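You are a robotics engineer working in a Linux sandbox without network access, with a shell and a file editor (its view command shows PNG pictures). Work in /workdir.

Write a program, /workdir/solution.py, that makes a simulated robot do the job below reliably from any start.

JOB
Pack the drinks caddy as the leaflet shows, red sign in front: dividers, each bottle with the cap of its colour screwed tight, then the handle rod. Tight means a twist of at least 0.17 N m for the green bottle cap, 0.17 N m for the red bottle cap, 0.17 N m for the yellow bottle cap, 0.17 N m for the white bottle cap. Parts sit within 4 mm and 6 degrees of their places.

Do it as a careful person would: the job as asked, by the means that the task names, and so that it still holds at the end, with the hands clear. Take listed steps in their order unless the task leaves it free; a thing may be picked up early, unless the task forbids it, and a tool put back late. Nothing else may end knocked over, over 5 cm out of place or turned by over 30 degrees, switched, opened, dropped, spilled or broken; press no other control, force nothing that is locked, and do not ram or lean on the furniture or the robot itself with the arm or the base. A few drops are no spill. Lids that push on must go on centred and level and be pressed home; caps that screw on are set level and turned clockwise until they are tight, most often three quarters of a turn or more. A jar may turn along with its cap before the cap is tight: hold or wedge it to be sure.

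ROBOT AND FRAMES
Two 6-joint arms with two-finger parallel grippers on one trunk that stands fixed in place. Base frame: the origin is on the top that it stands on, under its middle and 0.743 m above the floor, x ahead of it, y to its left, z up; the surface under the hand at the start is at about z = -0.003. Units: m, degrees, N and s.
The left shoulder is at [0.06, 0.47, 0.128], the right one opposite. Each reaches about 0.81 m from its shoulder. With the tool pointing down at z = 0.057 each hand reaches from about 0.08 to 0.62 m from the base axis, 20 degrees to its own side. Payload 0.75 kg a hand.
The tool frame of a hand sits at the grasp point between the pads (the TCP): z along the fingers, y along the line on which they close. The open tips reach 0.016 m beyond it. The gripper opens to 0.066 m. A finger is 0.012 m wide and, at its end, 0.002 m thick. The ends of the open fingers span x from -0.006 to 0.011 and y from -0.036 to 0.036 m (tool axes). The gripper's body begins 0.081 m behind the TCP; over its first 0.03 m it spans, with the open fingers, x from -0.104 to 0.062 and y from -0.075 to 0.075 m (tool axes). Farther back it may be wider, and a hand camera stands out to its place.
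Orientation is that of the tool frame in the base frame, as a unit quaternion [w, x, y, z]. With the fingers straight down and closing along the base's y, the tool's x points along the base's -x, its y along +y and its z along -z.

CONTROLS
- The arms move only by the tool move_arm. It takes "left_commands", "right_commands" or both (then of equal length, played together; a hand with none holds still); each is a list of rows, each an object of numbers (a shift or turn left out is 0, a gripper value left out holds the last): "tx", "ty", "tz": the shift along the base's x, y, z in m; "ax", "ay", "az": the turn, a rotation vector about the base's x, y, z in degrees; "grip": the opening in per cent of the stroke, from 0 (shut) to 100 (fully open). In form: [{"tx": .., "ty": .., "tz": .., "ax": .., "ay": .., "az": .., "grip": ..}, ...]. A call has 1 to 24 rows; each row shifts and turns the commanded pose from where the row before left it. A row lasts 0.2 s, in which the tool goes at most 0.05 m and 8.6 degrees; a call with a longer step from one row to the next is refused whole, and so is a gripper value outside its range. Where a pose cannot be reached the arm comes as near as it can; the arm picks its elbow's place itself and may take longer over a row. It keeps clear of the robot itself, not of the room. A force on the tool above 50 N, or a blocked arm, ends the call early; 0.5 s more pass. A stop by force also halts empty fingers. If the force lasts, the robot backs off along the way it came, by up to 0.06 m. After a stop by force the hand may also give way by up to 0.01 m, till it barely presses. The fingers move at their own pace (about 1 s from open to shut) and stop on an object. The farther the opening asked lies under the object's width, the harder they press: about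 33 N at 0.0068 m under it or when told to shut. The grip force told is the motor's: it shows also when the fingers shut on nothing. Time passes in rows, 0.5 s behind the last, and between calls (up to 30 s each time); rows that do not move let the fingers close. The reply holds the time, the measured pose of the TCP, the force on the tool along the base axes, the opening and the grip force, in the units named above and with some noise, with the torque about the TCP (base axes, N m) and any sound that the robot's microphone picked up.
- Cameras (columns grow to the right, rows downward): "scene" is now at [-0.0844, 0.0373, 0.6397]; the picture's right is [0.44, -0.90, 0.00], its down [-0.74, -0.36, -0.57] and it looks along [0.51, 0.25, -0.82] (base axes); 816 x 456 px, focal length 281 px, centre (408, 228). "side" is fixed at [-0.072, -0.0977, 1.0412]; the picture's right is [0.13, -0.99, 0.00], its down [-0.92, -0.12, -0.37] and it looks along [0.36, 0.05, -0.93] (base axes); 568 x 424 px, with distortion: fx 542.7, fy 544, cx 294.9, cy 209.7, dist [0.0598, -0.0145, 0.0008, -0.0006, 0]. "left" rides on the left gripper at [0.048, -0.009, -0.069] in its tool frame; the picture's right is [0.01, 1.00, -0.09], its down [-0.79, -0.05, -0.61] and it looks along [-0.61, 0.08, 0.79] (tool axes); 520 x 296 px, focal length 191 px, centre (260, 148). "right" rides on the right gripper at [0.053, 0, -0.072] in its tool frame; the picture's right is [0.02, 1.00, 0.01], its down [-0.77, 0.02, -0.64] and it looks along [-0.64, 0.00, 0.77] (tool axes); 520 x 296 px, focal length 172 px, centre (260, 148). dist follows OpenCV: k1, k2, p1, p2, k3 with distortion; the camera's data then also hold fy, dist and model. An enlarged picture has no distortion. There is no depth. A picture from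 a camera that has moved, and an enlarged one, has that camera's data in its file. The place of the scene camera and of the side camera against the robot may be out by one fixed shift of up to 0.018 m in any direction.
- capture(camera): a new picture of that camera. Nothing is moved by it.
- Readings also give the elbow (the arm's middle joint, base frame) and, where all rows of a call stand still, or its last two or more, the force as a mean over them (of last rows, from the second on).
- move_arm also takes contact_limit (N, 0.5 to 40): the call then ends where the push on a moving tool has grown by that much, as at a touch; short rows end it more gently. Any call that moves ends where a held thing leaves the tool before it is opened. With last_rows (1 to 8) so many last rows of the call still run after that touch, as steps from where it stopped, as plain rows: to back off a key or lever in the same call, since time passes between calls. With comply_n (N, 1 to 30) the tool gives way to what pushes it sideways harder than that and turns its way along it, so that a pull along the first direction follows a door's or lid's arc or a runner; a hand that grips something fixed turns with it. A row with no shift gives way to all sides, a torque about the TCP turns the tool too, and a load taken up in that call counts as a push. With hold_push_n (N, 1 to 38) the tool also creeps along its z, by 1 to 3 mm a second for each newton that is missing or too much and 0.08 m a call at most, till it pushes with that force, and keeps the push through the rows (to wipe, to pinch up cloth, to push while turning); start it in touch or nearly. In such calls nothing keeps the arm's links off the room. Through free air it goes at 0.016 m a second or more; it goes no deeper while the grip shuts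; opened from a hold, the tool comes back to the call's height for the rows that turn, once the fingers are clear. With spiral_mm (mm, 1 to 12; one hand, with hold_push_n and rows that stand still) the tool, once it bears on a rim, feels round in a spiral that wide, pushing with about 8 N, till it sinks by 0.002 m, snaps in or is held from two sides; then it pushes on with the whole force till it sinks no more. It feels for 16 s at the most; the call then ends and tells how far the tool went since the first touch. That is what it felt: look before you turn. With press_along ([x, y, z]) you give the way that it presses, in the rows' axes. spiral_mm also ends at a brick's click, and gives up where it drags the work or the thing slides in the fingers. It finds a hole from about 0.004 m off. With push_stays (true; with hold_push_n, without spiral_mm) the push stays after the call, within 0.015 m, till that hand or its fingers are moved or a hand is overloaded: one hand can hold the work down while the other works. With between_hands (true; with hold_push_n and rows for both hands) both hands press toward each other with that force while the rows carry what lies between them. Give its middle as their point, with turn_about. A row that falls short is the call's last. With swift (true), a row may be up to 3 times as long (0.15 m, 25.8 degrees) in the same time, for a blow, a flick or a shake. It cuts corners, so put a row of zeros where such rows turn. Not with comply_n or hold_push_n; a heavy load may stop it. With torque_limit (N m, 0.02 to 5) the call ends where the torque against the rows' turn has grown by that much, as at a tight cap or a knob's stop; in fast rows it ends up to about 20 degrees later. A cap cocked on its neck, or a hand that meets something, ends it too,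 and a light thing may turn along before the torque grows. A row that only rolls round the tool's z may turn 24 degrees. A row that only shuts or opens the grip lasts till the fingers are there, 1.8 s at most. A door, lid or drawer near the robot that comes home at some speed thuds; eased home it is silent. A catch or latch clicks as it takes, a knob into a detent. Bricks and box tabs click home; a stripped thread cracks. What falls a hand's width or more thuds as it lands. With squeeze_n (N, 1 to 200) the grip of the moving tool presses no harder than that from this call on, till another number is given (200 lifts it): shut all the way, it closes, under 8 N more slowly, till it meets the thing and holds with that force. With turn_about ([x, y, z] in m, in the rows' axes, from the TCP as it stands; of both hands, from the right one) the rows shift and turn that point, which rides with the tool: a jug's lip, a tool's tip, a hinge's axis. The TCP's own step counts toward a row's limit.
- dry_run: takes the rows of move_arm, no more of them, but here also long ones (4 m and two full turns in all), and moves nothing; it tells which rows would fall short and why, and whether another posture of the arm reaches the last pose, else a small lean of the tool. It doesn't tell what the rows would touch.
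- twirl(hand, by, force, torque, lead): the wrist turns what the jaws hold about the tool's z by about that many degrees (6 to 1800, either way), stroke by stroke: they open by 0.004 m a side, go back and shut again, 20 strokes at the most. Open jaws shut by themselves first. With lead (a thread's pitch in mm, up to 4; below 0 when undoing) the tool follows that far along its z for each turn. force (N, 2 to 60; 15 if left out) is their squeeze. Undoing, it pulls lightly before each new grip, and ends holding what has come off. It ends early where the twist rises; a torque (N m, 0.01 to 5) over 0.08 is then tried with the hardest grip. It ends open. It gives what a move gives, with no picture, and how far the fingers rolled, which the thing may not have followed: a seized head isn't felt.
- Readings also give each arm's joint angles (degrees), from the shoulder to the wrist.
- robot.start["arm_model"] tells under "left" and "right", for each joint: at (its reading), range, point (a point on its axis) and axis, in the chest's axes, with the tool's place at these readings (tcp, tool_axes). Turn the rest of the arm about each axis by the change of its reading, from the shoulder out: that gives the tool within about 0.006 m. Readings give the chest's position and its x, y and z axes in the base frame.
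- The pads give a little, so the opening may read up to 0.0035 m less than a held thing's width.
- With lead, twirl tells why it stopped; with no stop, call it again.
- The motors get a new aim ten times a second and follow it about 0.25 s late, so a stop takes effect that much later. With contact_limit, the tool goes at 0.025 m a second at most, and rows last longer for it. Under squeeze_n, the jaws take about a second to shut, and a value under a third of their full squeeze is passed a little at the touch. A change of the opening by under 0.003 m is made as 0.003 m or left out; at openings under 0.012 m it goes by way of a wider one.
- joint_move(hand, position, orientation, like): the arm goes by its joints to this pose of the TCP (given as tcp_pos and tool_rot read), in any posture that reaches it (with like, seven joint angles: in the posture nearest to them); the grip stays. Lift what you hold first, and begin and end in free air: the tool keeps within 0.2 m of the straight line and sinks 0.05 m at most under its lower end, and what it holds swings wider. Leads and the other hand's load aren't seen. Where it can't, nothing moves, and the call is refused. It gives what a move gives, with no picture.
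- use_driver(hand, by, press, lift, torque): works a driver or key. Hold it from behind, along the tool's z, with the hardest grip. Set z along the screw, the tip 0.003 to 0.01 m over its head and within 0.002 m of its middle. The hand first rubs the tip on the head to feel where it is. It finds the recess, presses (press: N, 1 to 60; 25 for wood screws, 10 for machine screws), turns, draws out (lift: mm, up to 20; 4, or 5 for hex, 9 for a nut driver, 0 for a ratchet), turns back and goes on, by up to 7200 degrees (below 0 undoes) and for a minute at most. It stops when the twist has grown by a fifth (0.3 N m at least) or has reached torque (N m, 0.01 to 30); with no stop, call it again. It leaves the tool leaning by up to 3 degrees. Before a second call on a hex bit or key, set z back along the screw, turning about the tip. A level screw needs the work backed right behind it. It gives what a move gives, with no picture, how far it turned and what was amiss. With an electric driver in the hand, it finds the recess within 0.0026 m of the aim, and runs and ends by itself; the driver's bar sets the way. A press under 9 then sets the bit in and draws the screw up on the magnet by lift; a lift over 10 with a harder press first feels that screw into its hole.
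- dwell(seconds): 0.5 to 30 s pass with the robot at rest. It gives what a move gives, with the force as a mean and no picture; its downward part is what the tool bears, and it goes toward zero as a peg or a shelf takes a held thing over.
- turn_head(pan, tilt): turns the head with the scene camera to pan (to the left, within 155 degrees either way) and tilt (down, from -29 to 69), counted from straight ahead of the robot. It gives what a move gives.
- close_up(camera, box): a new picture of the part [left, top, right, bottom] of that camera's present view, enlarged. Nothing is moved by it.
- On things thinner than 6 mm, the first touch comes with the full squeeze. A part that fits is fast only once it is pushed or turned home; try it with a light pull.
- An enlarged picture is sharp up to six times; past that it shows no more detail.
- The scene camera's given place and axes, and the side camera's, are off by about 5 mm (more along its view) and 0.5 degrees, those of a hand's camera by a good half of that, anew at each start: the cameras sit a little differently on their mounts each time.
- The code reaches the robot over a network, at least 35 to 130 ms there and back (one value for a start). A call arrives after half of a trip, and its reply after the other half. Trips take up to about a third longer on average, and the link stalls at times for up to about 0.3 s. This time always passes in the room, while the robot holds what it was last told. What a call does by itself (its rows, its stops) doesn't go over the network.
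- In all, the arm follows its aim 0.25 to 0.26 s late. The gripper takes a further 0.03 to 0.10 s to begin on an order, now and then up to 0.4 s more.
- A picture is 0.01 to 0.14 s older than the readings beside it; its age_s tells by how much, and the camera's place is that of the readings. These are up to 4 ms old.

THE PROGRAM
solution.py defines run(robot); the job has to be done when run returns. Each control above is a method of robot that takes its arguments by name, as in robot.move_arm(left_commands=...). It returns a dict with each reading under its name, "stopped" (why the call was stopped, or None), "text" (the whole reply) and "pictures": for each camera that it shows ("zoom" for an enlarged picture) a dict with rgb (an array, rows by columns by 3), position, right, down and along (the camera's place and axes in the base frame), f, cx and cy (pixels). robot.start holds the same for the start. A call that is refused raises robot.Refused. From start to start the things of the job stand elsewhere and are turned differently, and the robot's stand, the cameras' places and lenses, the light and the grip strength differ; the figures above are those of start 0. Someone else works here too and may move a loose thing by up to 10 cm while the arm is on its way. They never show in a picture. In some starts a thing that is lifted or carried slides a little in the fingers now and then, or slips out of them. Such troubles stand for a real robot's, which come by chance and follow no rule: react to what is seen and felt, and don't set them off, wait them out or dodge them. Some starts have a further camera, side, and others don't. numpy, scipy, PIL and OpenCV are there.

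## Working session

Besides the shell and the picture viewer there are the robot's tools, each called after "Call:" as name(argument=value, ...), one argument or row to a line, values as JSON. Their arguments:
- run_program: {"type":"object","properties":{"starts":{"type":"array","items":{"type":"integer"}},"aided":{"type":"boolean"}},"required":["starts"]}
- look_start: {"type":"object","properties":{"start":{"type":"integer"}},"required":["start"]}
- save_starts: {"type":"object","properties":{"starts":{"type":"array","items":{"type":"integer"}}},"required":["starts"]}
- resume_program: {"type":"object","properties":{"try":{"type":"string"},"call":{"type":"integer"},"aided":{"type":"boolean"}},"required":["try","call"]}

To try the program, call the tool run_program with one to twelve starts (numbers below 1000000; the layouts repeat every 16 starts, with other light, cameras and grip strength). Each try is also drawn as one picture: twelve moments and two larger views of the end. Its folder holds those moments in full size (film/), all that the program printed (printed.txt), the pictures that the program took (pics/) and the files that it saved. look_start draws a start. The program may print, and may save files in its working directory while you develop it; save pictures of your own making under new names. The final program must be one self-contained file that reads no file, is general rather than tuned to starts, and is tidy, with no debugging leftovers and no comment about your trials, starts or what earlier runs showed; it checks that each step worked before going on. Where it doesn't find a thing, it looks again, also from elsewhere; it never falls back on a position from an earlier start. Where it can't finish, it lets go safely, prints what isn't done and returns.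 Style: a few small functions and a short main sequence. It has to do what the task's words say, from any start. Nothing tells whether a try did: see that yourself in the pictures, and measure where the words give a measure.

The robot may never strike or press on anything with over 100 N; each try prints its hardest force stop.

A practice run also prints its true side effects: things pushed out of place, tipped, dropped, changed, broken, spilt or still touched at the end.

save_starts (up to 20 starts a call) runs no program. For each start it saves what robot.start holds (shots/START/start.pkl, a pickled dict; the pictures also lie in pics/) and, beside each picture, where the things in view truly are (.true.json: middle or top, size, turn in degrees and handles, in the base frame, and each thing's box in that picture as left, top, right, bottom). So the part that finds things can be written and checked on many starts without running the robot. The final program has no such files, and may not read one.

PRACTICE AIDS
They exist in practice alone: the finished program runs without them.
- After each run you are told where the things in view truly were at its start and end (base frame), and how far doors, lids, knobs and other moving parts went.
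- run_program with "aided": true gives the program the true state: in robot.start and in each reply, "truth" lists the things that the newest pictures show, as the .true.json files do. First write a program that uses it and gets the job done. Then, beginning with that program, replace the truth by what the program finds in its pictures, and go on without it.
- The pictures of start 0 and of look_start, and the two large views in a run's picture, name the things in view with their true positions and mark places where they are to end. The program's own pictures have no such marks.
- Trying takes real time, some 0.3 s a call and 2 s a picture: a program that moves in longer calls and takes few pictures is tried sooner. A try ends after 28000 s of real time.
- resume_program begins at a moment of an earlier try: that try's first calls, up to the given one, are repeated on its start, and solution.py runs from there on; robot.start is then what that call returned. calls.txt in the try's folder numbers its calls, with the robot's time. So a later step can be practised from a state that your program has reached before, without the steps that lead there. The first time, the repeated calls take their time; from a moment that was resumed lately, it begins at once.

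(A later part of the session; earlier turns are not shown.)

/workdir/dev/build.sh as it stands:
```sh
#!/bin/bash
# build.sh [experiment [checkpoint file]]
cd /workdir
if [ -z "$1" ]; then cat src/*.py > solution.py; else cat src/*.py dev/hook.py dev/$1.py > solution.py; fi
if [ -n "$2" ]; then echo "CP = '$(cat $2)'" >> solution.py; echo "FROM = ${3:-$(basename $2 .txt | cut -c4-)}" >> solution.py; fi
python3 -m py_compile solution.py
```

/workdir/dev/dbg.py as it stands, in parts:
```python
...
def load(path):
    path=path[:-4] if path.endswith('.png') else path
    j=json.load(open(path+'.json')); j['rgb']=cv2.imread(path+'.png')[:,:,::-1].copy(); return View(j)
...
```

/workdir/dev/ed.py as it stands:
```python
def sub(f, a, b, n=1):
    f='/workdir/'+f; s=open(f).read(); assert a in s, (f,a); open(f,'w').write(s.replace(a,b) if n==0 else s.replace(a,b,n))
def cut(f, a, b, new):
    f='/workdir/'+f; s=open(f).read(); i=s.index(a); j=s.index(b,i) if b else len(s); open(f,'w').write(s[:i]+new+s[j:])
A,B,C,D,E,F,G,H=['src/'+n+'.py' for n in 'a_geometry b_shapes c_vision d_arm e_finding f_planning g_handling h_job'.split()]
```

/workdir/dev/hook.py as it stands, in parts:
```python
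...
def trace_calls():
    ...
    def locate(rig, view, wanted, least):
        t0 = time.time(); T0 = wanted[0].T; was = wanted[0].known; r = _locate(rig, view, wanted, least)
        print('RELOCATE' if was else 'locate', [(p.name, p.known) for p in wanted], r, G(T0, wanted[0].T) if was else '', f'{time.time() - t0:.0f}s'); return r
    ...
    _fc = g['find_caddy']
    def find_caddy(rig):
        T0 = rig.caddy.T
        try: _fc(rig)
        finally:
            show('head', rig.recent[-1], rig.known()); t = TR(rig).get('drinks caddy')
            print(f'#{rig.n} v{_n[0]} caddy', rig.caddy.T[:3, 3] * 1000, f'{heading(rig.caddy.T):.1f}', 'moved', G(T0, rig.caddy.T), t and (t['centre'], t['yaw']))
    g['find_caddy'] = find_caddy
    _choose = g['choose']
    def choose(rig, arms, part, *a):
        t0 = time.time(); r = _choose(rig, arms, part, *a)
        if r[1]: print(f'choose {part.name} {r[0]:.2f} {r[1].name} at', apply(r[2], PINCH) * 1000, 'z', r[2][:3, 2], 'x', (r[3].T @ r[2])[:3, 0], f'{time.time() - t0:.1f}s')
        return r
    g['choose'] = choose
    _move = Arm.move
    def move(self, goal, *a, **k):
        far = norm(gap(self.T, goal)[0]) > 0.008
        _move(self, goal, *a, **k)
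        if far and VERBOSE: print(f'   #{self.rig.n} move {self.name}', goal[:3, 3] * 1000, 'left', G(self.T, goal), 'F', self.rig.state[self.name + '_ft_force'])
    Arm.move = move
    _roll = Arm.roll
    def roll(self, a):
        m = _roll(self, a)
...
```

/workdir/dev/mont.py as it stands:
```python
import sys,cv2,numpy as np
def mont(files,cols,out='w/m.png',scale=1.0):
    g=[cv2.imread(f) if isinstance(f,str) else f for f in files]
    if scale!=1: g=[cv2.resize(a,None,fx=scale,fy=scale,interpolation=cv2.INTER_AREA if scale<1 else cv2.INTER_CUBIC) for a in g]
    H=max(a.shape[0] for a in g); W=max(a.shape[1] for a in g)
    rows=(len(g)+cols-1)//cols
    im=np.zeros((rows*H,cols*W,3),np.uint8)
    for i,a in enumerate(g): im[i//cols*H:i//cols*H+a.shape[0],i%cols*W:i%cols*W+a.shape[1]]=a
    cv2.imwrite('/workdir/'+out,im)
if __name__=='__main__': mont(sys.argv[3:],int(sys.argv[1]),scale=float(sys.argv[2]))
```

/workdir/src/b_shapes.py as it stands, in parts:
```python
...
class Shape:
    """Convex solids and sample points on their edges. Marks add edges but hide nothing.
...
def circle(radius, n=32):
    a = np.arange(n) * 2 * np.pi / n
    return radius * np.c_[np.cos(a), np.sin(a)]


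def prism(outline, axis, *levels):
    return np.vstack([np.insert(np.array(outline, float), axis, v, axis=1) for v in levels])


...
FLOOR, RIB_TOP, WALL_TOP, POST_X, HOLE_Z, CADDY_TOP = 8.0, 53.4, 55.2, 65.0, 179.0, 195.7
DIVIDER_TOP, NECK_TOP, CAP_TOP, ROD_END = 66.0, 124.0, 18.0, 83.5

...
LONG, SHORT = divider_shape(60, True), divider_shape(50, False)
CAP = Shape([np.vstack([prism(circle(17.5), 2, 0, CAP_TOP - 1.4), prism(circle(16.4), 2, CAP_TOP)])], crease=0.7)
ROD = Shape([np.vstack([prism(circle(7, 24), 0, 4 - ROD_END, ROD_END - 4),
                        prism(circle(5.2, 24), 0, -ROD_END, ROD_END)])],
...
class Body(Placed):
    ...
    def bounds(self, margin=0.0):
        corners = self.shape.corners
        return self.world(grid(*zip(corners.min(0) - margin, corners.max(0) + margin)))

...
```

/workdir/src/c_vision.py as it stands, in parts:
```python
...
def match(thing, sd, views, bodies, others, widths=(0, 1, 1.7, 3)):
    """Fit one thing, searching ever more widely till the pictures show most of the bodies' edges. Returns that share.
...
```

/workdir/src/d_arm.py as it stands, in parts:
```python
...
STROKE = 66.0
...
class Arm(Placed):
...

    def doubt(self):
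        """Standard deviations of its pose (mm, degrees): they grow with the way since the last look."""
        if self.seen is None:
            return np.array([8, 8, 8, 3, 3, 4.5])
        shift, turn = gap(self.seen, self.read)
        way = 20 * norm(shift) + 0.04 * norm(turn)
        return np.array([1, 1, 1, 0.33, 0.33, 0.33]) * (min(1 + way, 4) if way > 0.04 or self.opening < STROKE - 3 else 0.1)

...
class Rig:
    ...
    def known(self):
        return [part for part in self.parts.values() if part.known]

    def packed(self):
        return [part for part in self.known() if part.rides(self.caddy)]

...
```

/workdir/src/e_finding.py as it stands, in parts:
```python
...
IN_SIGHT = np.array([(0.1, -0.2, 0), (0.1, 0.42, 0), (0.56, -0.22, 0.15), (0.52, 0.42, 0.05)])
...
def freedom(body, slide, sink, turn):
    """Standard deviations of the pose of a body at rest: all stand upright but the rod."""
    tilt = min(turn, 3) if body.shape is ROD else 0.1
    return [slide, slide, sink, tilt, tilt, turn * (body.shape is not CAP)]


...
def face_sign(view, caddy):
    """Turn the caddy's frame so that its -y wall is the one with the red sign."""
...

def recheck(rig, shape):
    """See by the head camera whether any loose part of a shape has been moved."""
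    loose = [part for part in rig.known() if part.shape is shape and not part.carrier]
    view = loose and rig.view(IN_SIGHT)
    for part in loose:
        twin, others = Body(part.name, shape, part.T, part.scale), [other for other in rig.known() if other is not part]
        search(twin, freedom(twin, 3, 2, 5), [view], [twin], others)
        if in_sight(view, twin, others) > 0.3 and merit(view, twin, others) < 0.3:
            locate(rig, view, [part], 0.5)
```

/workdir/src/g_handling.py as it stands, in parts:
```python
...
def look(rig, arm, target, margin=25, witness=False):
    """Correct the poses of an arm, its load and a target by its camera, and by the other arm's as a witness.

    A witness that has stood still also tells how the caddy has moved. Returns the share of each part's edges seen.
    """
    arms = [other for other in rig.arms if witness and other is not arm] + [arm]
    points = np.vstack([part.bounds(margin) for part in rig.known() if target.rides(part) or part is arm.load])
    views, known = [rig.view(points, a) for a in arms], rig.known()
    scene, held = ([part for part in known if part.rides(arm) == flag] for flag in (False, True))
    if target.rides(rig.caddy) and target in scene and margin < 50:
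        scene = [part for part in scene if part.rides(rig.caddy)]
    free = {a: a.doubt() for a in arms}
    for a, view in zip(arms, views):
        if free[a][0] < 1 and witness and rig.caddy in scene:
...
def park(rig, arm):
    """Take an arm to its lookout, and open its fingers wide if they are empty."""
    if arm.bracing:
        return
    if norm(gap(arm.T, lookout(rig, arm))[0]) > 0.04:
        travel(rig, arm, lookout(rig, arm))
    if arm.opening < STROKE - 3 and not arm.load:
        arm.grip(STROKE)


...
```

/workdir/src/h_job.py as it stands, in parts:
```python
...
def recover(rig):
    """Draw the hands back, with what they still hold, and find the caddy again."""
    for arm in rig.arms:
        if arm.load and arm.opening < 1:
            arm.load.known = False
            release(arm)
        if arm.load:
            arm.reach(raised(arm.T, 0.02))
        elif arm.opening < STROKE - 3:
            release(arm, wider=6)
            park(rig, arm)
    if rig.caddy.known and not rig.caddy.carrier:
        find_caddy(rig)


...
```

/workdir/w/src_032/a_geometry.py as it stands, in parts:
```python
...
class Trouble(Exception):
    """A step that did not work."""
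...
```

```bash
cd /workdir && python3 - <<'E'
exec(open('/workdir/dev/ed.py').read())
cut(B,'CAP = Shape(','ROD = Shape','CAP = Shape([prism(circle(17.4), 2, 0, 17.3)])\n')
sub(B,'DIVIDER_TOP, NECK_TOP, CAP_TOP, ROD_END = 66.0, 124.0, 18.0, 83.5','DIVIDER_TOP, NECK_TOP, ROD_END = 66.0, 124.0, 83.5')
E
sed -n '/^#3[34][0-9] v1/,/#400/p' runs/032_start0/log.txt | sed 's/  */ /g' | grep -v feed | head -24 | cut -c1-220; python3 - <<'E'
import pickle,glob,zlib,base64,numpy as np
for f in sorted(glob.glob('/workdir/runs/032_start0/k*.pkl')):
    if 40<=int(f[-7:-4])<=116 and int(f[-7:-4])%8==0:
        d=pickle.load(open(f,'rb')); a=pickle.loads(zlib.decompress(base64.b64decode(d['after']))); t=[x for x in d['truth'] if 'caddy' in x['name']][0]
        print(f[-7:-4],(a['parts']['caddy'][0][:3,3]*1000).round(),t['centre'],t['yaw'],[(x[0][0]*1000).round() for x in a['arms']])
E
python3 dev/mont.py 2 0.8 runs/032_start0/v11[0-3]*
```

```text
#331 v102 look left caddy 0.68 load 0.68 est [ 1.81 -0.87 92.29 89.67] true [ 0. 0. 91. 89.] tilt 4 corr [ 0.33 0.75 -0.12] [-0.03 -0.02 -0.08] 1s
 #332 MOVED caddy 0 4 0 0 0
#335 v104 look left caddy 0.69 load 0.66 est [ 3.66 -0.81 87.95 89.57] true [ 1.93 1.14 86. -90. ] tilt 5 corr [0.03 0.3 0.03] [-0.2 -0.04 -0.13] 1s
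 #336 MOVED caddy 0 4 0 0 0
Trouble: the short divider does not go in.
RELOCATE [('caddy', True)] False [0. 0. 0.] [0. 0. 0.] 5s
#345 v105 caddy [250.93 47.8 -1.66] -85.2 moved [19.77 71.93 0.2 ] [ 0.34 -0.76 8.98] ([0.234, -0.021, 0.096], -94.0)
Trouble: the caddy cannot be found.
RELOCATE [('caddy', True)] True [-48.87 -80.16 -2.79] [ -0.61 -5.1 166.04] 5s
#349 v106 caddy [231.69 -18.56 -1.88] -94.3 moved [-19.24 -66.36 -0.21] [-0.82 0.77 -9.03] ([0.234, -0.021, 0.096], -94.0)
choose caddy 1.16 right at [ 65.99 0. 170.57] z [ 0. 0. -1.] x [-1. 0. 0.] 0.0s
choose caddy 1.16 right at [ 65.99 0. 170.57] z [ 0. 0. -1.] x [-1. 0. 0.] 0.0s
#357 v107 look right caddy 0.61 corr [3.42 5.79 3.41] [1.55 0.37 0.45] 2s
choose caddy 1.21 right at [ 65.99 0. 170.57] z [ 0. 0. -1.] x [-1. 0. 0.] 0.0s
#359 v108 look right caddy 0.64 corr [-0.15 -0.47 -0.44] [-0.1 0.18 -0.68] 1s
grip 8.7
#370 v110 look right caddy 0.67 ALL0.56 load 0.67 est [-0. 0. 99.35 0. ] true [ 0. 0. 99. 0.] tilt 0 corr [-3.69 2.42 2.42] [-0.58 -0.32 0.01] 2s
#381 v112 look right caddy 0.67 ALL0.57 load 0.67 est [ 0. 0. 99.35 0. ] true [ 0. 0. 99. 0.] tilt 0 corr [-0.67 -0.17 -0.57] [ 0.01 -0.13 -0.38] 2s
#395 v113 caddy [186.93 -41.28 -1.88] -89.7 moved [ 1.93 -1.28 -0.25] [ 0.44 -0.07 0.28] ([0.189, -0.044, 0.096], -90.0)
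#402 v115 look left caddy 0.64 load 0.48 est [ -9.39 -60.82 148.23 78.98] true [ 8. -64. 151. 80.] tilt 7 corr [-11.56 -11.11 -5.75] [ -0.66 -3.47 -10.8 ] 2s
#455 v117 look left caddy 0.69 load 0.66 est [ -1.24 -11.21 127.59 -89.4 ] true [ -2. -11. 127. -89.] tilt 4 corr [ 7.96 -17.87 2.88] [-0.38 3.15 0.34] 2s
#460 v119 look left caddy 0.71 load 0.69 est [ -0.69 -0.14 102.99 89.47] true [ -1. 0. 102. -90.] tilt 1 corr [ 0.63 -0.07 1.31] [-0.1 0. -0.36] 1s
#465 v121 look left caddy 0.71 load 0.69 est [-0.63 -0.65 90.76 89.7 ] true [ -1. 0. 90. -90.] tilt 0 corr [ 0.07 -0.09 0.14] [ 0.16 -0.1 -0.2 ] 1s
#470 v123 look left caddy 0.70 load 0.67 est [-0.07 0.18 78.55 89.68] true [ -1. 1. 78. -90.] tilt 0 corr [0.14 0.33 0.07] [-0.05 -0.06 -0.33] 1s
040 [187. -39.  -2.] [0.189, -0.041, 0.096] -90.0 [array([ 0.,  0., -1.]), array([-6., -7., -1.])]
048 [188. -39.  -2.] [0.19, -0.041, 0.096] -90.0 [array([1., 1., 0.]), array([-6., -7., -1.])]
056 [192. -39.  -2.] [0.194, -0.041, 0.096] -90.0 [array([1., 1., 1.]), array([-6., -7., -1.])]
064 [196. -38.  -2.] [0.198, -0.041, 0.096] -91.0 [array([1., 1., 1.]), array([-6., -7., -1.])]
072 [203. -37.  -2.] [0.205, -0.039, 0.096] -92.0 [array([1., 1., 1.]), array([-6., -7., -1.])]
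080 [215. -34.  -2.] [0.217, -0.036, 0.096] -93.0 [array([1., 1., 1.]), array([-6., -7., -1.])]
088 [224. -32.  -2.] [0.225, -0.035, 0.096] -93.0 [array([1., 1., 1.]), array([-6., -7., -1.])]
096 [227. -32.  -2.] [0.229, -0.034, 0.096] -94.0 [array([1., 1., 1.]), array([-6., -7., -1.])]
104 [231. -24.  -2.] [0.233, -0.026, 0.096] -94.0 [array([1., 1., 1.]), array([-6., -7., -1.])]
112 [  3.  66. 178.] [0.19, -0.046, 0.11] -90.0 [array([ 1., 30., -4.]), array([-7.,  1.,  3.])]
```

View /workdir/w/m.png

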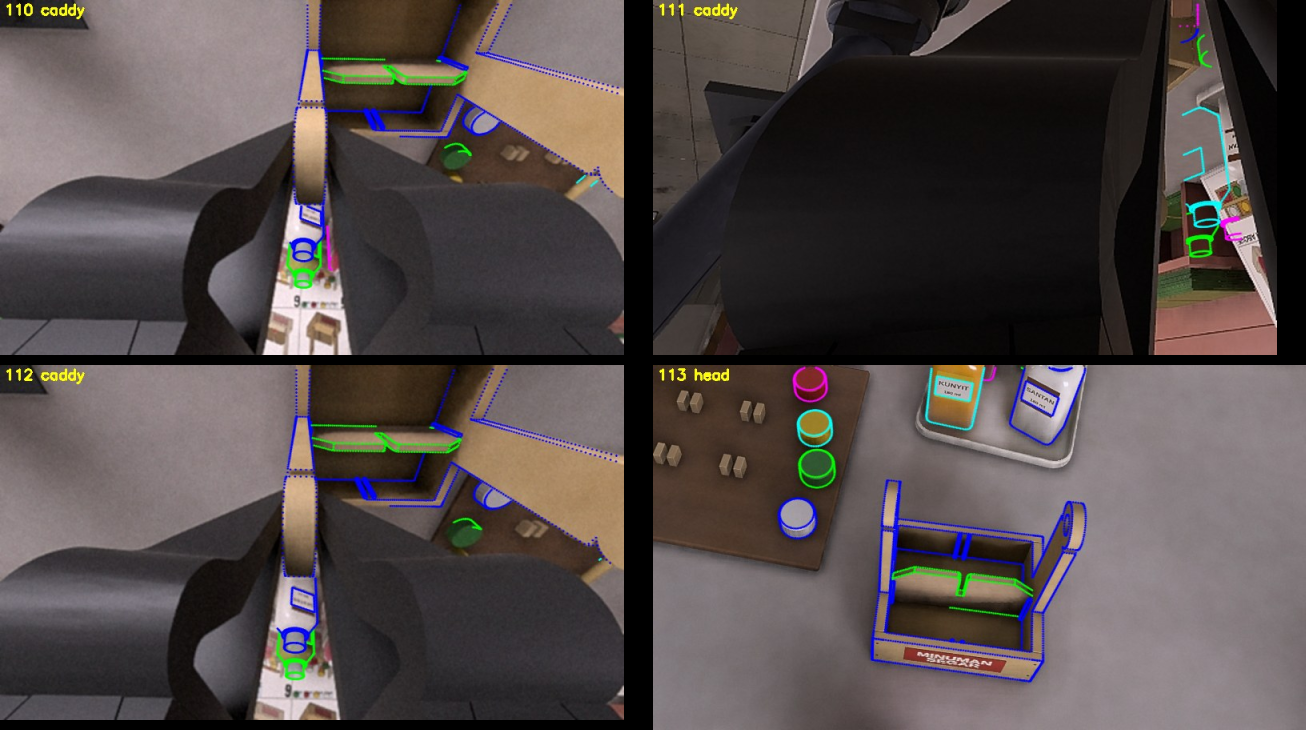

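```bash
cd /workdir && python3 - <<'E'
exec(open('/workdir/dev/ed.py').read())
sub(G,'if witness and other is not arm] + [arm]','if witness and other is not arm and other.wide_open()] + [arm]')
sub(G,'if arm.opening < STROKE - 3 and not arm.load:','if not arm.wide_open() and not arm.load:')
sub(H,'elif arm.opening < STROKE - 3:','elif not arm.wide_open():',0)
sub(D,'or self.opening < STROKE - 3 else','or not self.wide_open() else')
sub(D,'    def doubt(self):','''    def wide_open(self):
        return self.opening > STROKE - 3

    def doubt(self):''')
cut(E,'def find_caddy(','def recheck','''def find_caddy(rig):
    """Find the caddy and what it holds, also if it was moved: by the head camera, or by a hand's that has stood still."""
    def sighting(arm, margin, widths):
        caddy.T = start
        view = rig.view(caddy.bounds(margin), arm)
        return match(caddy, freedom(caddy, 5, 0.2, 2.5), [view], rig.packed(), rig.known(), widths) - 0.08 * bool(arm), caddy.T

    caddy, start, still = rig.caddy, rig.caddy.T, [arm for arm in rig.arms if arm.doubt()[0] < 1]
    for arm in rig.arms:
        arm.seen = np.eye(4)
    for margin, widths in ((30, (1, 2)), (130, (4, 8, 10))):
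        _, caddy.T = max([(0.45, start), *(sighting(arm, margin, widths) for arm in (None, *still))], key=lambda s: s[0])
        if caddy.T is not start:
            return
    view = rig.view(IN_SIGHT)
    if not locate(rig, view, [caddy], 0.33):
        raise Trouble("the caddy cannot be found")
    face_sign(view, caddy)


''')
E
dev/build.sh e10 && (OMP_NUM_THREADS=1 python3 dev/mock.py 4 5 > w/m1.txt 2>&1 & OMP_NUM_THREADS=1 python3 dev/mock.py 6 7 > w/m2.txt 2>&1; wait; cat w/m1.txt w/m2.txt | cut -c1-700; grep -h SLOW w/mock/[4-7]/log.txt | sort | uniq -c)
```

```text
]%25==1: _fit(views,bodies,free,*a,**k)
                           ~~~~^^^^^^^^^^^^^^^^^^^^^^^^^^
  File "/workdir/solution.py", line 413, in fit
    moved = np.pad(moved, (0, len(sd) - len(moved)))
                                        ~~~^^^^^^^
TypeError: object of type 'NoneType' has no len()

4 calls 56 {} ['Trouble: the caddy cannot be found.\n', 'Traceback (most recent call last):\n']
]%25==1: _fit(views,bodies,free,*a,**k)
                           ~~~~^^^^^^^^^^^^^^^^^^^^^^^^^^
  File "/workdir/solution.py", line 413, in fit
    moved = np.pad(moved, (0, len(sd) - len(moved)))
                                        ~~~^^^^^^^
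TypeError: object of type 'NoneType' has no len()

5 calls 56 {} ['Trouble: the caddy cannot be found.\n', 'Traceback (most recent call last):\n']
]%25==1: _fit(views,bodies,free,*a,**k)
                           ~~~~^^^^^^^^^^^^^^^^^^^^^^^^^^
  File "/workdir/solution.py", line 413, in fit
    moved = np.pad(moved, (0, len(sd) - len(moved)))
                                        ~~~^^^^^^^
TypeError: object of type 'NoneType' has no len()

6 calls 57 {} ['Trouble: the caddy cannot be found.\n', 'Traceback (most recent call last):\n']
]%25==1: _fit(views,bodies,free,*a,**k)
                           ~~~~^^^^^^^^^^^^^^^^^^^^^^^^^^
  File "/workdir/solution.py", line 413, in fit
    moved = np.pad(moved, (0, len(sd) - len(moved)))
                                        ~~~^^^^^^^
TypeError: object of type 'NoneType' has no len()

7 calls 56 {} ['Trouble: the caddy cannot be found.\n', 'Traceback (most recent call last):\n']
```

```bash
cd /workdir && wc -l src/* && cat dev/mock.py && grep -n "def find_caddy" -A45 src/e_finding.py
```

```text
  111 src/a_geometry.py
  188 src/b_shapes.py
  234 src/c_vision.py
  214 src/d_arm.py
  155 src/e_finding.py
   90 src/f_planning.py
  278 src/g_handling.py
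  294 src/h_job.py
 1564 total
"""python3 dev/mock.py layouts... : runs solution.py on an ideal robot with blank pictures (smoke test, reach, clearance)."""
import sys,os,pickle,glob,json,runpy,numpy as np,builtins
from scipy.spatial.transform import Rotation as Ro

def go(n):
    os.makedirs(f'/workdir/w/mock/{n}',exist_ok=True); os.chdir(f'/workdir/w/mock/{n}')
    g={'__name__':'s'}; src=open('/workdir/solution.py').read()
    exec(compile(src,'/workdir/solution.py','exec'),g)
    if 'true_bodies' not in g: exec(open('/workdir/dev/hook.py').read(),g)
    g['RECORD']=False; g['show']=lambda *a,**k:None
    st=pickle.load(open(f'/workdir/shots/{n}/start.pkl','rb')); truth={}
    for f in glob.glob(f'/workdir/shots/{n}/pics/*.true.json'):
        d=json.load(open(f)); d=d if isinstance(d,list) else d['things']; truth.update({t['name']:t for t in d})
    TB=g['true_bodies'](truth.values()); rigs=[]; count={'fit':0,'search':0}; worst={}
    init=g['Rig'].__init__
    def ini(self,*a): init(self,*a); rigs.append(self)
    g['Rig'].__init__=ini
    _fit,_search=g['fit'],g['search']
    def fit(views,bodies,free,*a,**k):
        count['fit']+=1
        if count['fit']%25==1: _fit(views,bodies,free,*a,**k)
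        return {b:0.8 for b in [*bodies,'all']}
    def search(thing,*a,**k):
        count['search']+=1
        if count['search']%25==1: T=thing.T; _search(thing,*a,**k); thing.T=T
    g['fit'],g['search']=fit,search
    g['colour_error']=lambda *a:0.0
    def find_missing(rig,view,least):
        for k,p in rig.parts.items():
            if not p.known and k in TB: p.carrier=None; p.T,p.scale,p.known=TB[k].T,TB[k].scale,True
    g['find_missing']=find_missing; g['face_sign']=lambda *a:None
    class Robot:
        start=st
        class Refused(Exception): pass
        def __init__(s): s.n=0
        def reply(s,**k):
            s.n+=1; return {**{a:b for a,b in rigs[-1].state.items() if a!='pictures'},'stopped':None,'text':'','pictures':{},**k}
        def move_arm(s,**k):
            rig=rigs[-1]; out={}
            for arm in rig.arms:
                h=arm.name; rows=k.get(h+'_commands')
                if not rows: continue
                assert len(rows)<=24
                p=np.array(rig.state[h+'_tcp_pos'],float); R=Ro.from_quat(np.roll(rig.state[h+'_tool_rot'],-1)); w=rig.state[h+'_grip_width']
                for r in rows:
                    d=np.array([r['tx'],r['ty'],r['tz']]); t=np.array([r['ax'],r['ay'],r['az']])
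                    roll=np.linalg.norm(np.cross(t,R.as_matrix()[:,2]))<0.3
                    assert np.linalg.norm(d)<=0.05 and np.linalg.norm(t)<=(24 if roll else 8.6),r
                    p=p+d; R=Ro.from_rotvec(t,degrees=True)*R; T=g['nudged'](g['pose'](p,R.as_matrix()),*arm.error)
                    if 'grip' in r:
                        assert 0<=r['grip']<=100; w=r['grip']*0.00066
                        if w<0.002 and rig.known():
                            P=g['apply'](T,g['PINCH']); near=min(rig.known(),key=lambda b:b.shape.distance(b.local(P[None]))-5*(b.shape is g['CAP']))
                            w={'caddy':9 if T[2,2]<-.5 else 31,'divider':5,'bottle':26,'cap':35,'rod':14}[near.name.split()[-1]]*near.scale*.001-.001 if near.shape.distance(near.local(P[None]))<3 else 0
                    sl=arm.slack(T)
                    if sl<0.05 and s.n>8: worst[h,'slack']=min(worst.get((h,'slack'),(9,)),(round(float(sl),2),s.n,str(np.round(arm.joints(T),2)),str(np.round(T[:3,3],2))))
                    hand=g['Body']('',g['hand_shape'](round(w*1000)),T)
                    for b in rig.known():
                        if b.rides(arm) or b.shape.distance(b.local(g['apply'](T,g['PINCH'])[None]))<12: continue
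                        dd=hand.distance(b)
                        if arm.load and np.linalg.norm(d)>0.0125:
                            dl=arm.load.distance(b)
                            if dl<12: key=('LOAD',arm.load.name,b.name); worst[key]=min(worst.get(key,(99,)),(round(float(dl),1),s.n))
                        if dd<3.5: key=(h,arm.load and arm.load.name,b.name); worst[key]=min(worst.get(key,(9,)),(round(float(dd),1),s.n))
                out.update({h+'_tcp_pos':list(p),h+'_tool_rot':list(np.roll(R.as_quat(),1)),h+'_grip_width':w,h+'_ft_force':[0,0,1.0],**({h+'_grasp_force':30*(rows[-1]['grip']==0)} if 'grip' in rows[-1] else {}),h+'_moment':[0,0,0.4*(s.n%40>30)]})
            if 'torque_limit' in k and s.n%7==0: out['stopped']='torque'
            return s.reply(**out)
        def joint_move(s,hand,position,orientation,like): return s.reply(**{hand+'_tcp_pos':position,hand+'_tool_rot':orientation,hand+'_joint angles':like})
        def turn_head(s,**k): return s.reply()
        def dwell(s,**k): return s.reply()
        def pic(s,c): p=st['pictures'][c]; return {**p,'rgb':np.full_like(p['rgb'],90)}
        def capture(s,camera): return s.reply(pictures={camera:s.pic(camera)})
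        def close_up(s,camera,box): return s.reply(pictures={'zoom':s.pic(camera)})
    r=Robot(); g['run'](r); builtins.print(n,'calls',r.n,{k:v for k,v in worst.items() if k!=('right',None,'caddy') or v[0]<-1},[l[:80] for l in open('log.txt') if l.startswith(('Trou','Stop','Trace'))][:2])
for n in sys.argv[1:]: go(int(n))
125:def find_caddy(rig):
126-    """Find the caddy and what it holds, also if it was moved: by the head camera, or by a hand's that has stood still."""
127-    def sighting(arm, margin, widths):
128-        caddy.T = start
129-        view = rig.view(caddy.bounds(margin), arm)
130-        return match(caddy, freedom(caddy, 5, 0.2, 2.5), [view], rig.packed(), rig.known(), widths) - 0.08 * bool(arm), caddy.T
131-
132-    caddy, start, still = rig.caddy, rig.caddy.T, [arm for arm in rig.arms if arm.doubt()[0] < 1]
133-    for arm in rig.arms:
134-        arm.seen = np.eye(4)
135-    for margin, widths in ((30, (1, 2)), (130, (4, 8, 10))):
136-        _, caddy.T = max([(0.45, start), *(sighting(arm, margin, widths) for arm in (None, *still))], key=lambda s: s[0])
137-        if caddy.T is not start:
138-            return
139-    view = rig.view(IN_SIGHT)
140-    if not locate(rig, view, [caddy], 0.33):
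141-        raise Trouble("the caddy cannot be found")
142-    face_sign(view, caddy)
143-
144-
145-def recheck(rig, shape):
146-    """See by the head camera whether any loose part of a shape has been moved."""
147-    loose = [part for part in rig.known() if part.shape is shape and not part.carrier]
148-    view = loose and rig.view(IN_SIGHT)
149-    for part in loose:
150-        twin, others = Body(part.name, shape, part.T, part.scale), [other for other in rig.known() if other is not part]
151-        search(twin, freedom(twin, 3, 2, 5), [view], [twin], others)
152-        if in_sight(view, twin, others) > 0.3 and merit(view, twin, others) < 0.3:
153-            locate(rig, view, [part], 0.5)
154-
155-
```

```bash
cd /workdir && cat src/a_geometry.py src/b_shapes.py
```

```text
"""Pack the drinks caddy: dividers, bottles, caps, handle rod."""
from contextlib import contextmanager, suppress
from functools import lru_cache
from itertools import product

import cv2
import numpy as np
from numpy.linalg import inv, norm
from scipy.spatial import ConvexHull
from scipy.spatial.transform import Rotation

MM = 0.001


class Trouble(Exception):
    """A step that did not work."""


# ---------------------------------------------------------------- geometry

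def rot(*vector):
    """Rotation matrix of a rotation vector in degrees."""
    return Rotation.from_rotvec(np.ravel(vector).astype(float), degrees=True).as_matrix()


def rotvec(R):
    return Rotation.from_matrix(R[:3, :3]).as_rotvec(degrees=True)


def pose(p=(0, 0, 0), R=np.eye(3)):
    T = np.eye(4)
    T[:3, :3], T[:3, 3] = R, p
    return T


def apply(T, points):
    return np.asarray(points) @ T[:3, :3].T + T[:3, 3]


def nudged(T, shift=(0, 0, 0), turn=(0, 0, 0)):
    """T shifted, and turned about its own origin, along the base axes."""
    return pose(T[:3, 3] + shift, rot(turn) @ T[:3, :3])


def raised(T, height):
    return nudged(T, (0, 0, height))


def gap(A, B):
    """The shift and the turn that take pose A to pose B."""
    return B[:3, 3] - A[:3, 3], rotvec(B[:3, :3] @ A[:3, :3].T)


def along(T, distance):
    """T moved along its own z."""
    return nudged(T, distance * T[:3, 2])


def unit(v):
    return np.asarray(v, float) / norm(v)


def capped(v, most):
    return v * min(1, most / (norm(v) + 1e-9))


def heading(T):
    return np.degrees(np.arctan2(T[1, 0], T[0, 0]))


def wrap(angle, period=360):
    return (angle + period / 2) % period - period / 2


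def grid(*axes):
    return np.stack(np.meshgrid(*axes, indexing="ij"), -1).reshape(-1, len(axes)).astype(float)


def span(half, step):
    n = np.ceil(half / step)
    return np.arange(-n, n + 1) * step


class Placed:
    """Something with a pose T. It may ride on a carrier, and then keeps its seat on that."""

    def __init__(self, seat, carrier=None):
        self.seat, self.carrier = seat, carrier

    @property
    def T(self):
        return self.carrier.T @ self.seat if self.carrier else self.seat

    @T.setter
    def T(self, T):
        self.seat = inv(self.carrier.T) @ T if self.carrier else T

    def ride(self, carrier):
        self.carrier, self.T = carrier, self.T

    def rides(self, thing):
        return self is thing or bool(self.carrier and self.carrier.rides(thing))

    def hinge(self, rider):
        """The frame in which a rider's small shifts and turns are told."""
        return pose(rider.T[:3, 3], self.T[:3, :3])

    def frame(self):
        return self.carrier.hinge(self) if self.carrier else pose(self.T[:3, 3])


# ---------------------------------------------------------------- shapes (mm, at scale 1)

ROOMY = 45


class Shape:
    """Convex solids and sample points on their edges. Marks add edges but hide nothing.

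    It goes into its place along its way, tip first. Aliases are motions after which it looks much the same.
    """

    def __init__(self, solids, marks=(), spacing=2.0, crease=0.8, way=(0, 0, -1), tip=(0, 0, 0), aliases=()):
        self.way, self.tip, self.aliases = np.array(way), tip, aliases
        hulls = [ConvexHull(points) for points in [*solids, *marks]]
        self.planes = [np.unique(h.equations.round(5), axis=0) for h in hulls[:len(solids)]]
        self.corners = np.vstack(solids)
        self.middle, self.radius = (self.corners.min(0) + self.corners.max(0)) / 2, norm(np.ptp(self.corners, axis=0)) / 2
        self.skin = np.vstack([self.surface(h) for h in hulls[:len(solids)]])
        rows = np.vstack([self.edge_rows(h, k, spacing) for k, h in enumerate(hulls)])
        points, n1, n2, owner = rows[:, :3], rows[:, 6:9], rows[:, 9:12], rows[:, 13]
        mark, sharp = owner >= len(solids), (n1 * n2).sum(1) < crease
        a, b, c = (self.inside(points + 0.1 * (i * n1 + j * n2), owner) & ~mark
                   for i, j in ((1, -1), (-1, 1), (1, 1)))
        concave = sharp & c & (a != b)
        n1[concave & a] *= -1
        n2[concave & b] *= -1
        keep = np.where(mark, sharp, ~(a | b | c) | concave)
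        self.points, self.tangents, self.n1, self.n2 = np.split(rows[keep, :12], 4, axis=1)
        self.lengths, self.sharp = rows[keep, 12], sharp[keep]

    @staticmethod
    def edge_rows(hull, owner, spacing):
        rows, normals = [], hull.equations[:, :3]
        for i, neighbours in enumerate(hull.neighbors):
            for j in neighbours[(neighbours > i) & (normals[neighbours] @ normals[i] < 0.9999)]:
                a, b = hull.points[np.intersect1d(hull.simplices[i], hull.simplices[j])]
                n = int(np.ceil(norm(b - a) / spacing))
                rest = np.r_[unit(b - a), normals[i], normals[j], norm(b - a) / n, owner]
                rows += [np.r_[a + (k + 0.5) / n * (b - a), rest] for k in range(n)]
        return np.array(rows)

    @staticmethod
    def surface(hull, spacing=6):
        weights = grid(*[np.linspace(0, 1, int(norm(np.ptp(hull.points, axis=0)) / spacing) + 2)] * 2)
        weights = weights[weights.sum(1) < 1.001]
        points = (np.c_[weights, 1 - weights.sum(1)] @ hull.points[hull.simplices]).reshape(-1, 3)
        return np.vstack([hull.points, points[np.unique(points // spacing, axis=0, return_index=True)[1]]])

    def distance(self, points):
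        """How near the nearest of the points comes; below 0 if one is inside."""
        near = points[((points > self.corners.min(0) - ROOMY) & (points < self.corners.max(0) + ROOMY)).all(1)]
        return min((p[:, :3] @ near.T + p[:, 3:]).max(0).min(initial=ROOMY) for p in self.planes)

    def inside(self, points, owner=-1):
        return np.any([((points @ p[:, :3].T + p[:, 3]).max(1) < 0) & (owner != k)
                       for k, p in enumerate(self.planes)], axis=0)

    def outline(self, eye):
        """The samples on silhouettes, and on creases that face the eye."""
        rays = eye - self.points
        front1, front2 = (rays * self.n1).sum(1) > 0, (rays * self.n2).sum(1) > 0
        return np.flatnonzero((front1 != front2) | (front1 & self.sharp))

    def hides(self, eye, points, margin=-0.15):
        rays = points - eye
        end, hidden = 1 - 0.5 / norm(rays, axis=1), np.zeros(len(points), bool)
        for p in self.planes:
            slope = rays @ p[:, :3].T + 1e-12
            t = -(p[:, :3] @ eye + p[:, 3] - margin) / slope
            enter, leave = np.where(slope < 0, t, 0).max(1), np.where(slope > 0, t, 1).min(1)
            hidden |= np.maximum(enter, 0) < np.minimum(leave, end)
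        return hidden


def circle(radius, n=32):
    a = np.arange(n) * 2 * np.pi / n
    return radius * np.c_[np.cos(a), np.sin(a)]


def prism(outline, axis, *levels):
    return np.vstack([np.insert(np.array(outline, float), axis, v, axis=1) for v in levels])


def rounded(a, b, c):
    corner = np.array([(a, b - c), (a - 0.3 * c, b - 0.3 * c), (a - c, b)])
    return np.vstack([corner * signs for signs in grid((-1, 1), (-1, 1))])


FLOOR, RIB_TOP, WALL_TOP, POST_X, HOLE_Z, CADDY_TOP = 8.0, 53.4, 55.2, 65.0, 179.0, 195.7
DIVIDER_TOP, NECK_TOP, ROD_END = 66.0, 124.0, 83.5


def caddy_shape():
    """x runs from post to post; the red sign is on the -y wall."""
    solids, marks = [grid((-60.4, 60.4), (-50.7, 50.7), (0, FLOOR))], []
    for e in (-1, 1):
        end = (e * 60.4, e * 69.5)
        solids += [grid((-69.5, 69.5), (e * 50.7, e * 57), (0, WALL_TOP)),
                   grid(end, (-57, 57), (0, WALL_TOP)),
                   grid(end, (-15.5, 15.5), (WALL_TOP, 166.5)),
                   prism(circle(CADDY_TOP - HOLE_Z) + (0, HOLE_Z), 0, *end)]
        marks.append(prism(circle(7.6, 24) + (0, HOLE_Z), 0, *end))
        for rib in ((-5.2, -3.2), (3.2, 5.2)):
            solids += [grid((e * 57.7, e * 60.4), rib, (FLOOR, RIB_TOP)),
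                       grid(rib, (e * 48, e * 50.7), (FLOOR, RIB_TOP))]
    return Shape(solids, marks)


def divider_shape(half, slot_on_top):
    top = DIVIDER_TOP
    side = [(half - 2, 0), (half, 4), (half, top - 18), (half - 18, top)]
    side += [(5, top), (3, top - 4), (3, 0)] if slot_on_top else [(3, top), (3, 4), (5, 0)]
    bridge = grid((-3, 3), (-2.5, 2.5), (0, 30) if slot_on_top else (30, top))
    return Shape([prism(np.array(side) * (e, 1), 1, -2.5, 2.5) for e in (-1, 1)] + [bridge])


def bottle_shape():
    body = np.vstack([prism(rounded(21, 16, 6.5), 2, 0), prism(rounded(25, 20, 6.5), 2, 3, 91.5),
                      prism(circle(15, 16), 2, 107)])
    collar, neck = prism(circle(16.6), 2, 107, 108.7), prism(circle(13), 2, 108.7, NECK_TOP)
    label = grid((-18, 18), (-20.1, 20.1), (51, 79.3))
    return Shape([body, collar, neck], [label], crease=0.3, aliases=[pose(R=rot(0, 0, yaw)) for yaw in range(20, 180, 20)])


def fingertip_shape(opening):
    """The last 26 mm of both fingers, in the tool frame."""
    g = opening / 2
    tips = Shape([np.vstack([grid((-1.3, 8.3), (e * g, e * (g + 1.8)), (16,)),
                             grid((-9.3, 14.2), (e * (g + 1.9), e * (g + 11.5)), (-10,))])
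                  for e in (-1, 1)], spacing=1, crease=-1)
    tips.n2[tips.points[:, 2] < -9] = tips.n1[tips.points[:, 2] < -9]
    return tips


@lru_cache(None)
def hand_shape(opening):
    """Fingers, rail, wrist and camera bracket, in the tool frame."""
    g = opening / 2
    sections = ((16, -1.3, 8.3, 0, 2), (-38, -19, 25, 3.5, 24), (-60, -28, 34, 5, 26), (-81, -18, 24, 5, 26))
    fingers = [np.vstack([grid((x0, x1), (e * (g + y0), e * (g + y1)), (z,)) for z, x0, x1, y0, y1 in sections])
               for e in (-1, 1)]
    boxes = (((-33, 24), (-75, 75), (-110, -81)), ((-38, 24), (-30, 30), (-230, -110)),
             ((-108, -38), (-22, 22), (-158, -111)), ((24, 62), (-10, 10), (-110, -85)))
    return Shape(fingers + [grid(*b) for b in boxes], spacing=200)


CADDY, BOTTLE = caddy_shape(), bottle_shape()
LONG, SHORT = divider_shape(60, True), divider_shape(50, False)
CAP = Shape([prism(circle(17.4), 2, 0, 17.3)])
ROD = Shape([np.vstack([prism(circle(7, 24), 0, 4 - ROD_END, ROD_END - 4),
                        prism(circle(5.2, 24), 0, -ROD_END, ROD_END)])],
            way=(1, 0, 0), tip=(ROD_END, 0, 0), aliases=[pose((x * MM, 0, 0)) for x in range(-27, 28, 3) if x])


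class Body(Placed):
    """A shape in the room."""

    def __init__(self, name, shape, seat=np.eye(4), scale=1.0, carrier=None):
        super().__init__(seat, carrier)
        self.name, self.shape, self.scale, self.known = name, shape, scale, False
        self.aliases, self.height = shape.aliases, None

    def stand(self, height):
        """Take it to rest upright on its carrier, at that height."""
        self.height, self.seat = height, pose((*self.seat[:2, 3], height), rot(0, 0, heading(self.seat)))

    def world(self, points):
        return apply(self.T, np.asarray(points) * self.scale * MM)

    def local(self, points):
        return apply(inv(self.T), points) / (self.scale * MM)

    def at(self, point, R=np.eye(3)):
        """The seat, on this body, of a frame at one of its points."""
        return pose(np.asarray(point) * self.scale * MM, R)

    def bounds(self, margin=0.0):
        corners = self.shape.corners
        return self.world(grid(*zip(corners.min(0) - margin, corners.max(0) + margin)))

    def distance(self, other):
        """How near another body comes, in mm, up to what counts as roomy."""
        if norm(self.local(other.world(other.shape.middle)) - self.shape.middle) > 1.1 * (self.shape.radius + other.shape.radius) + ROOMY:
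            return ROOMY
        return min(self.shape.distance(self.local(other.world(other.shape.points[::3]))),
                   other.shape.distance(other.local(self.world(self.shape.corners))))
```

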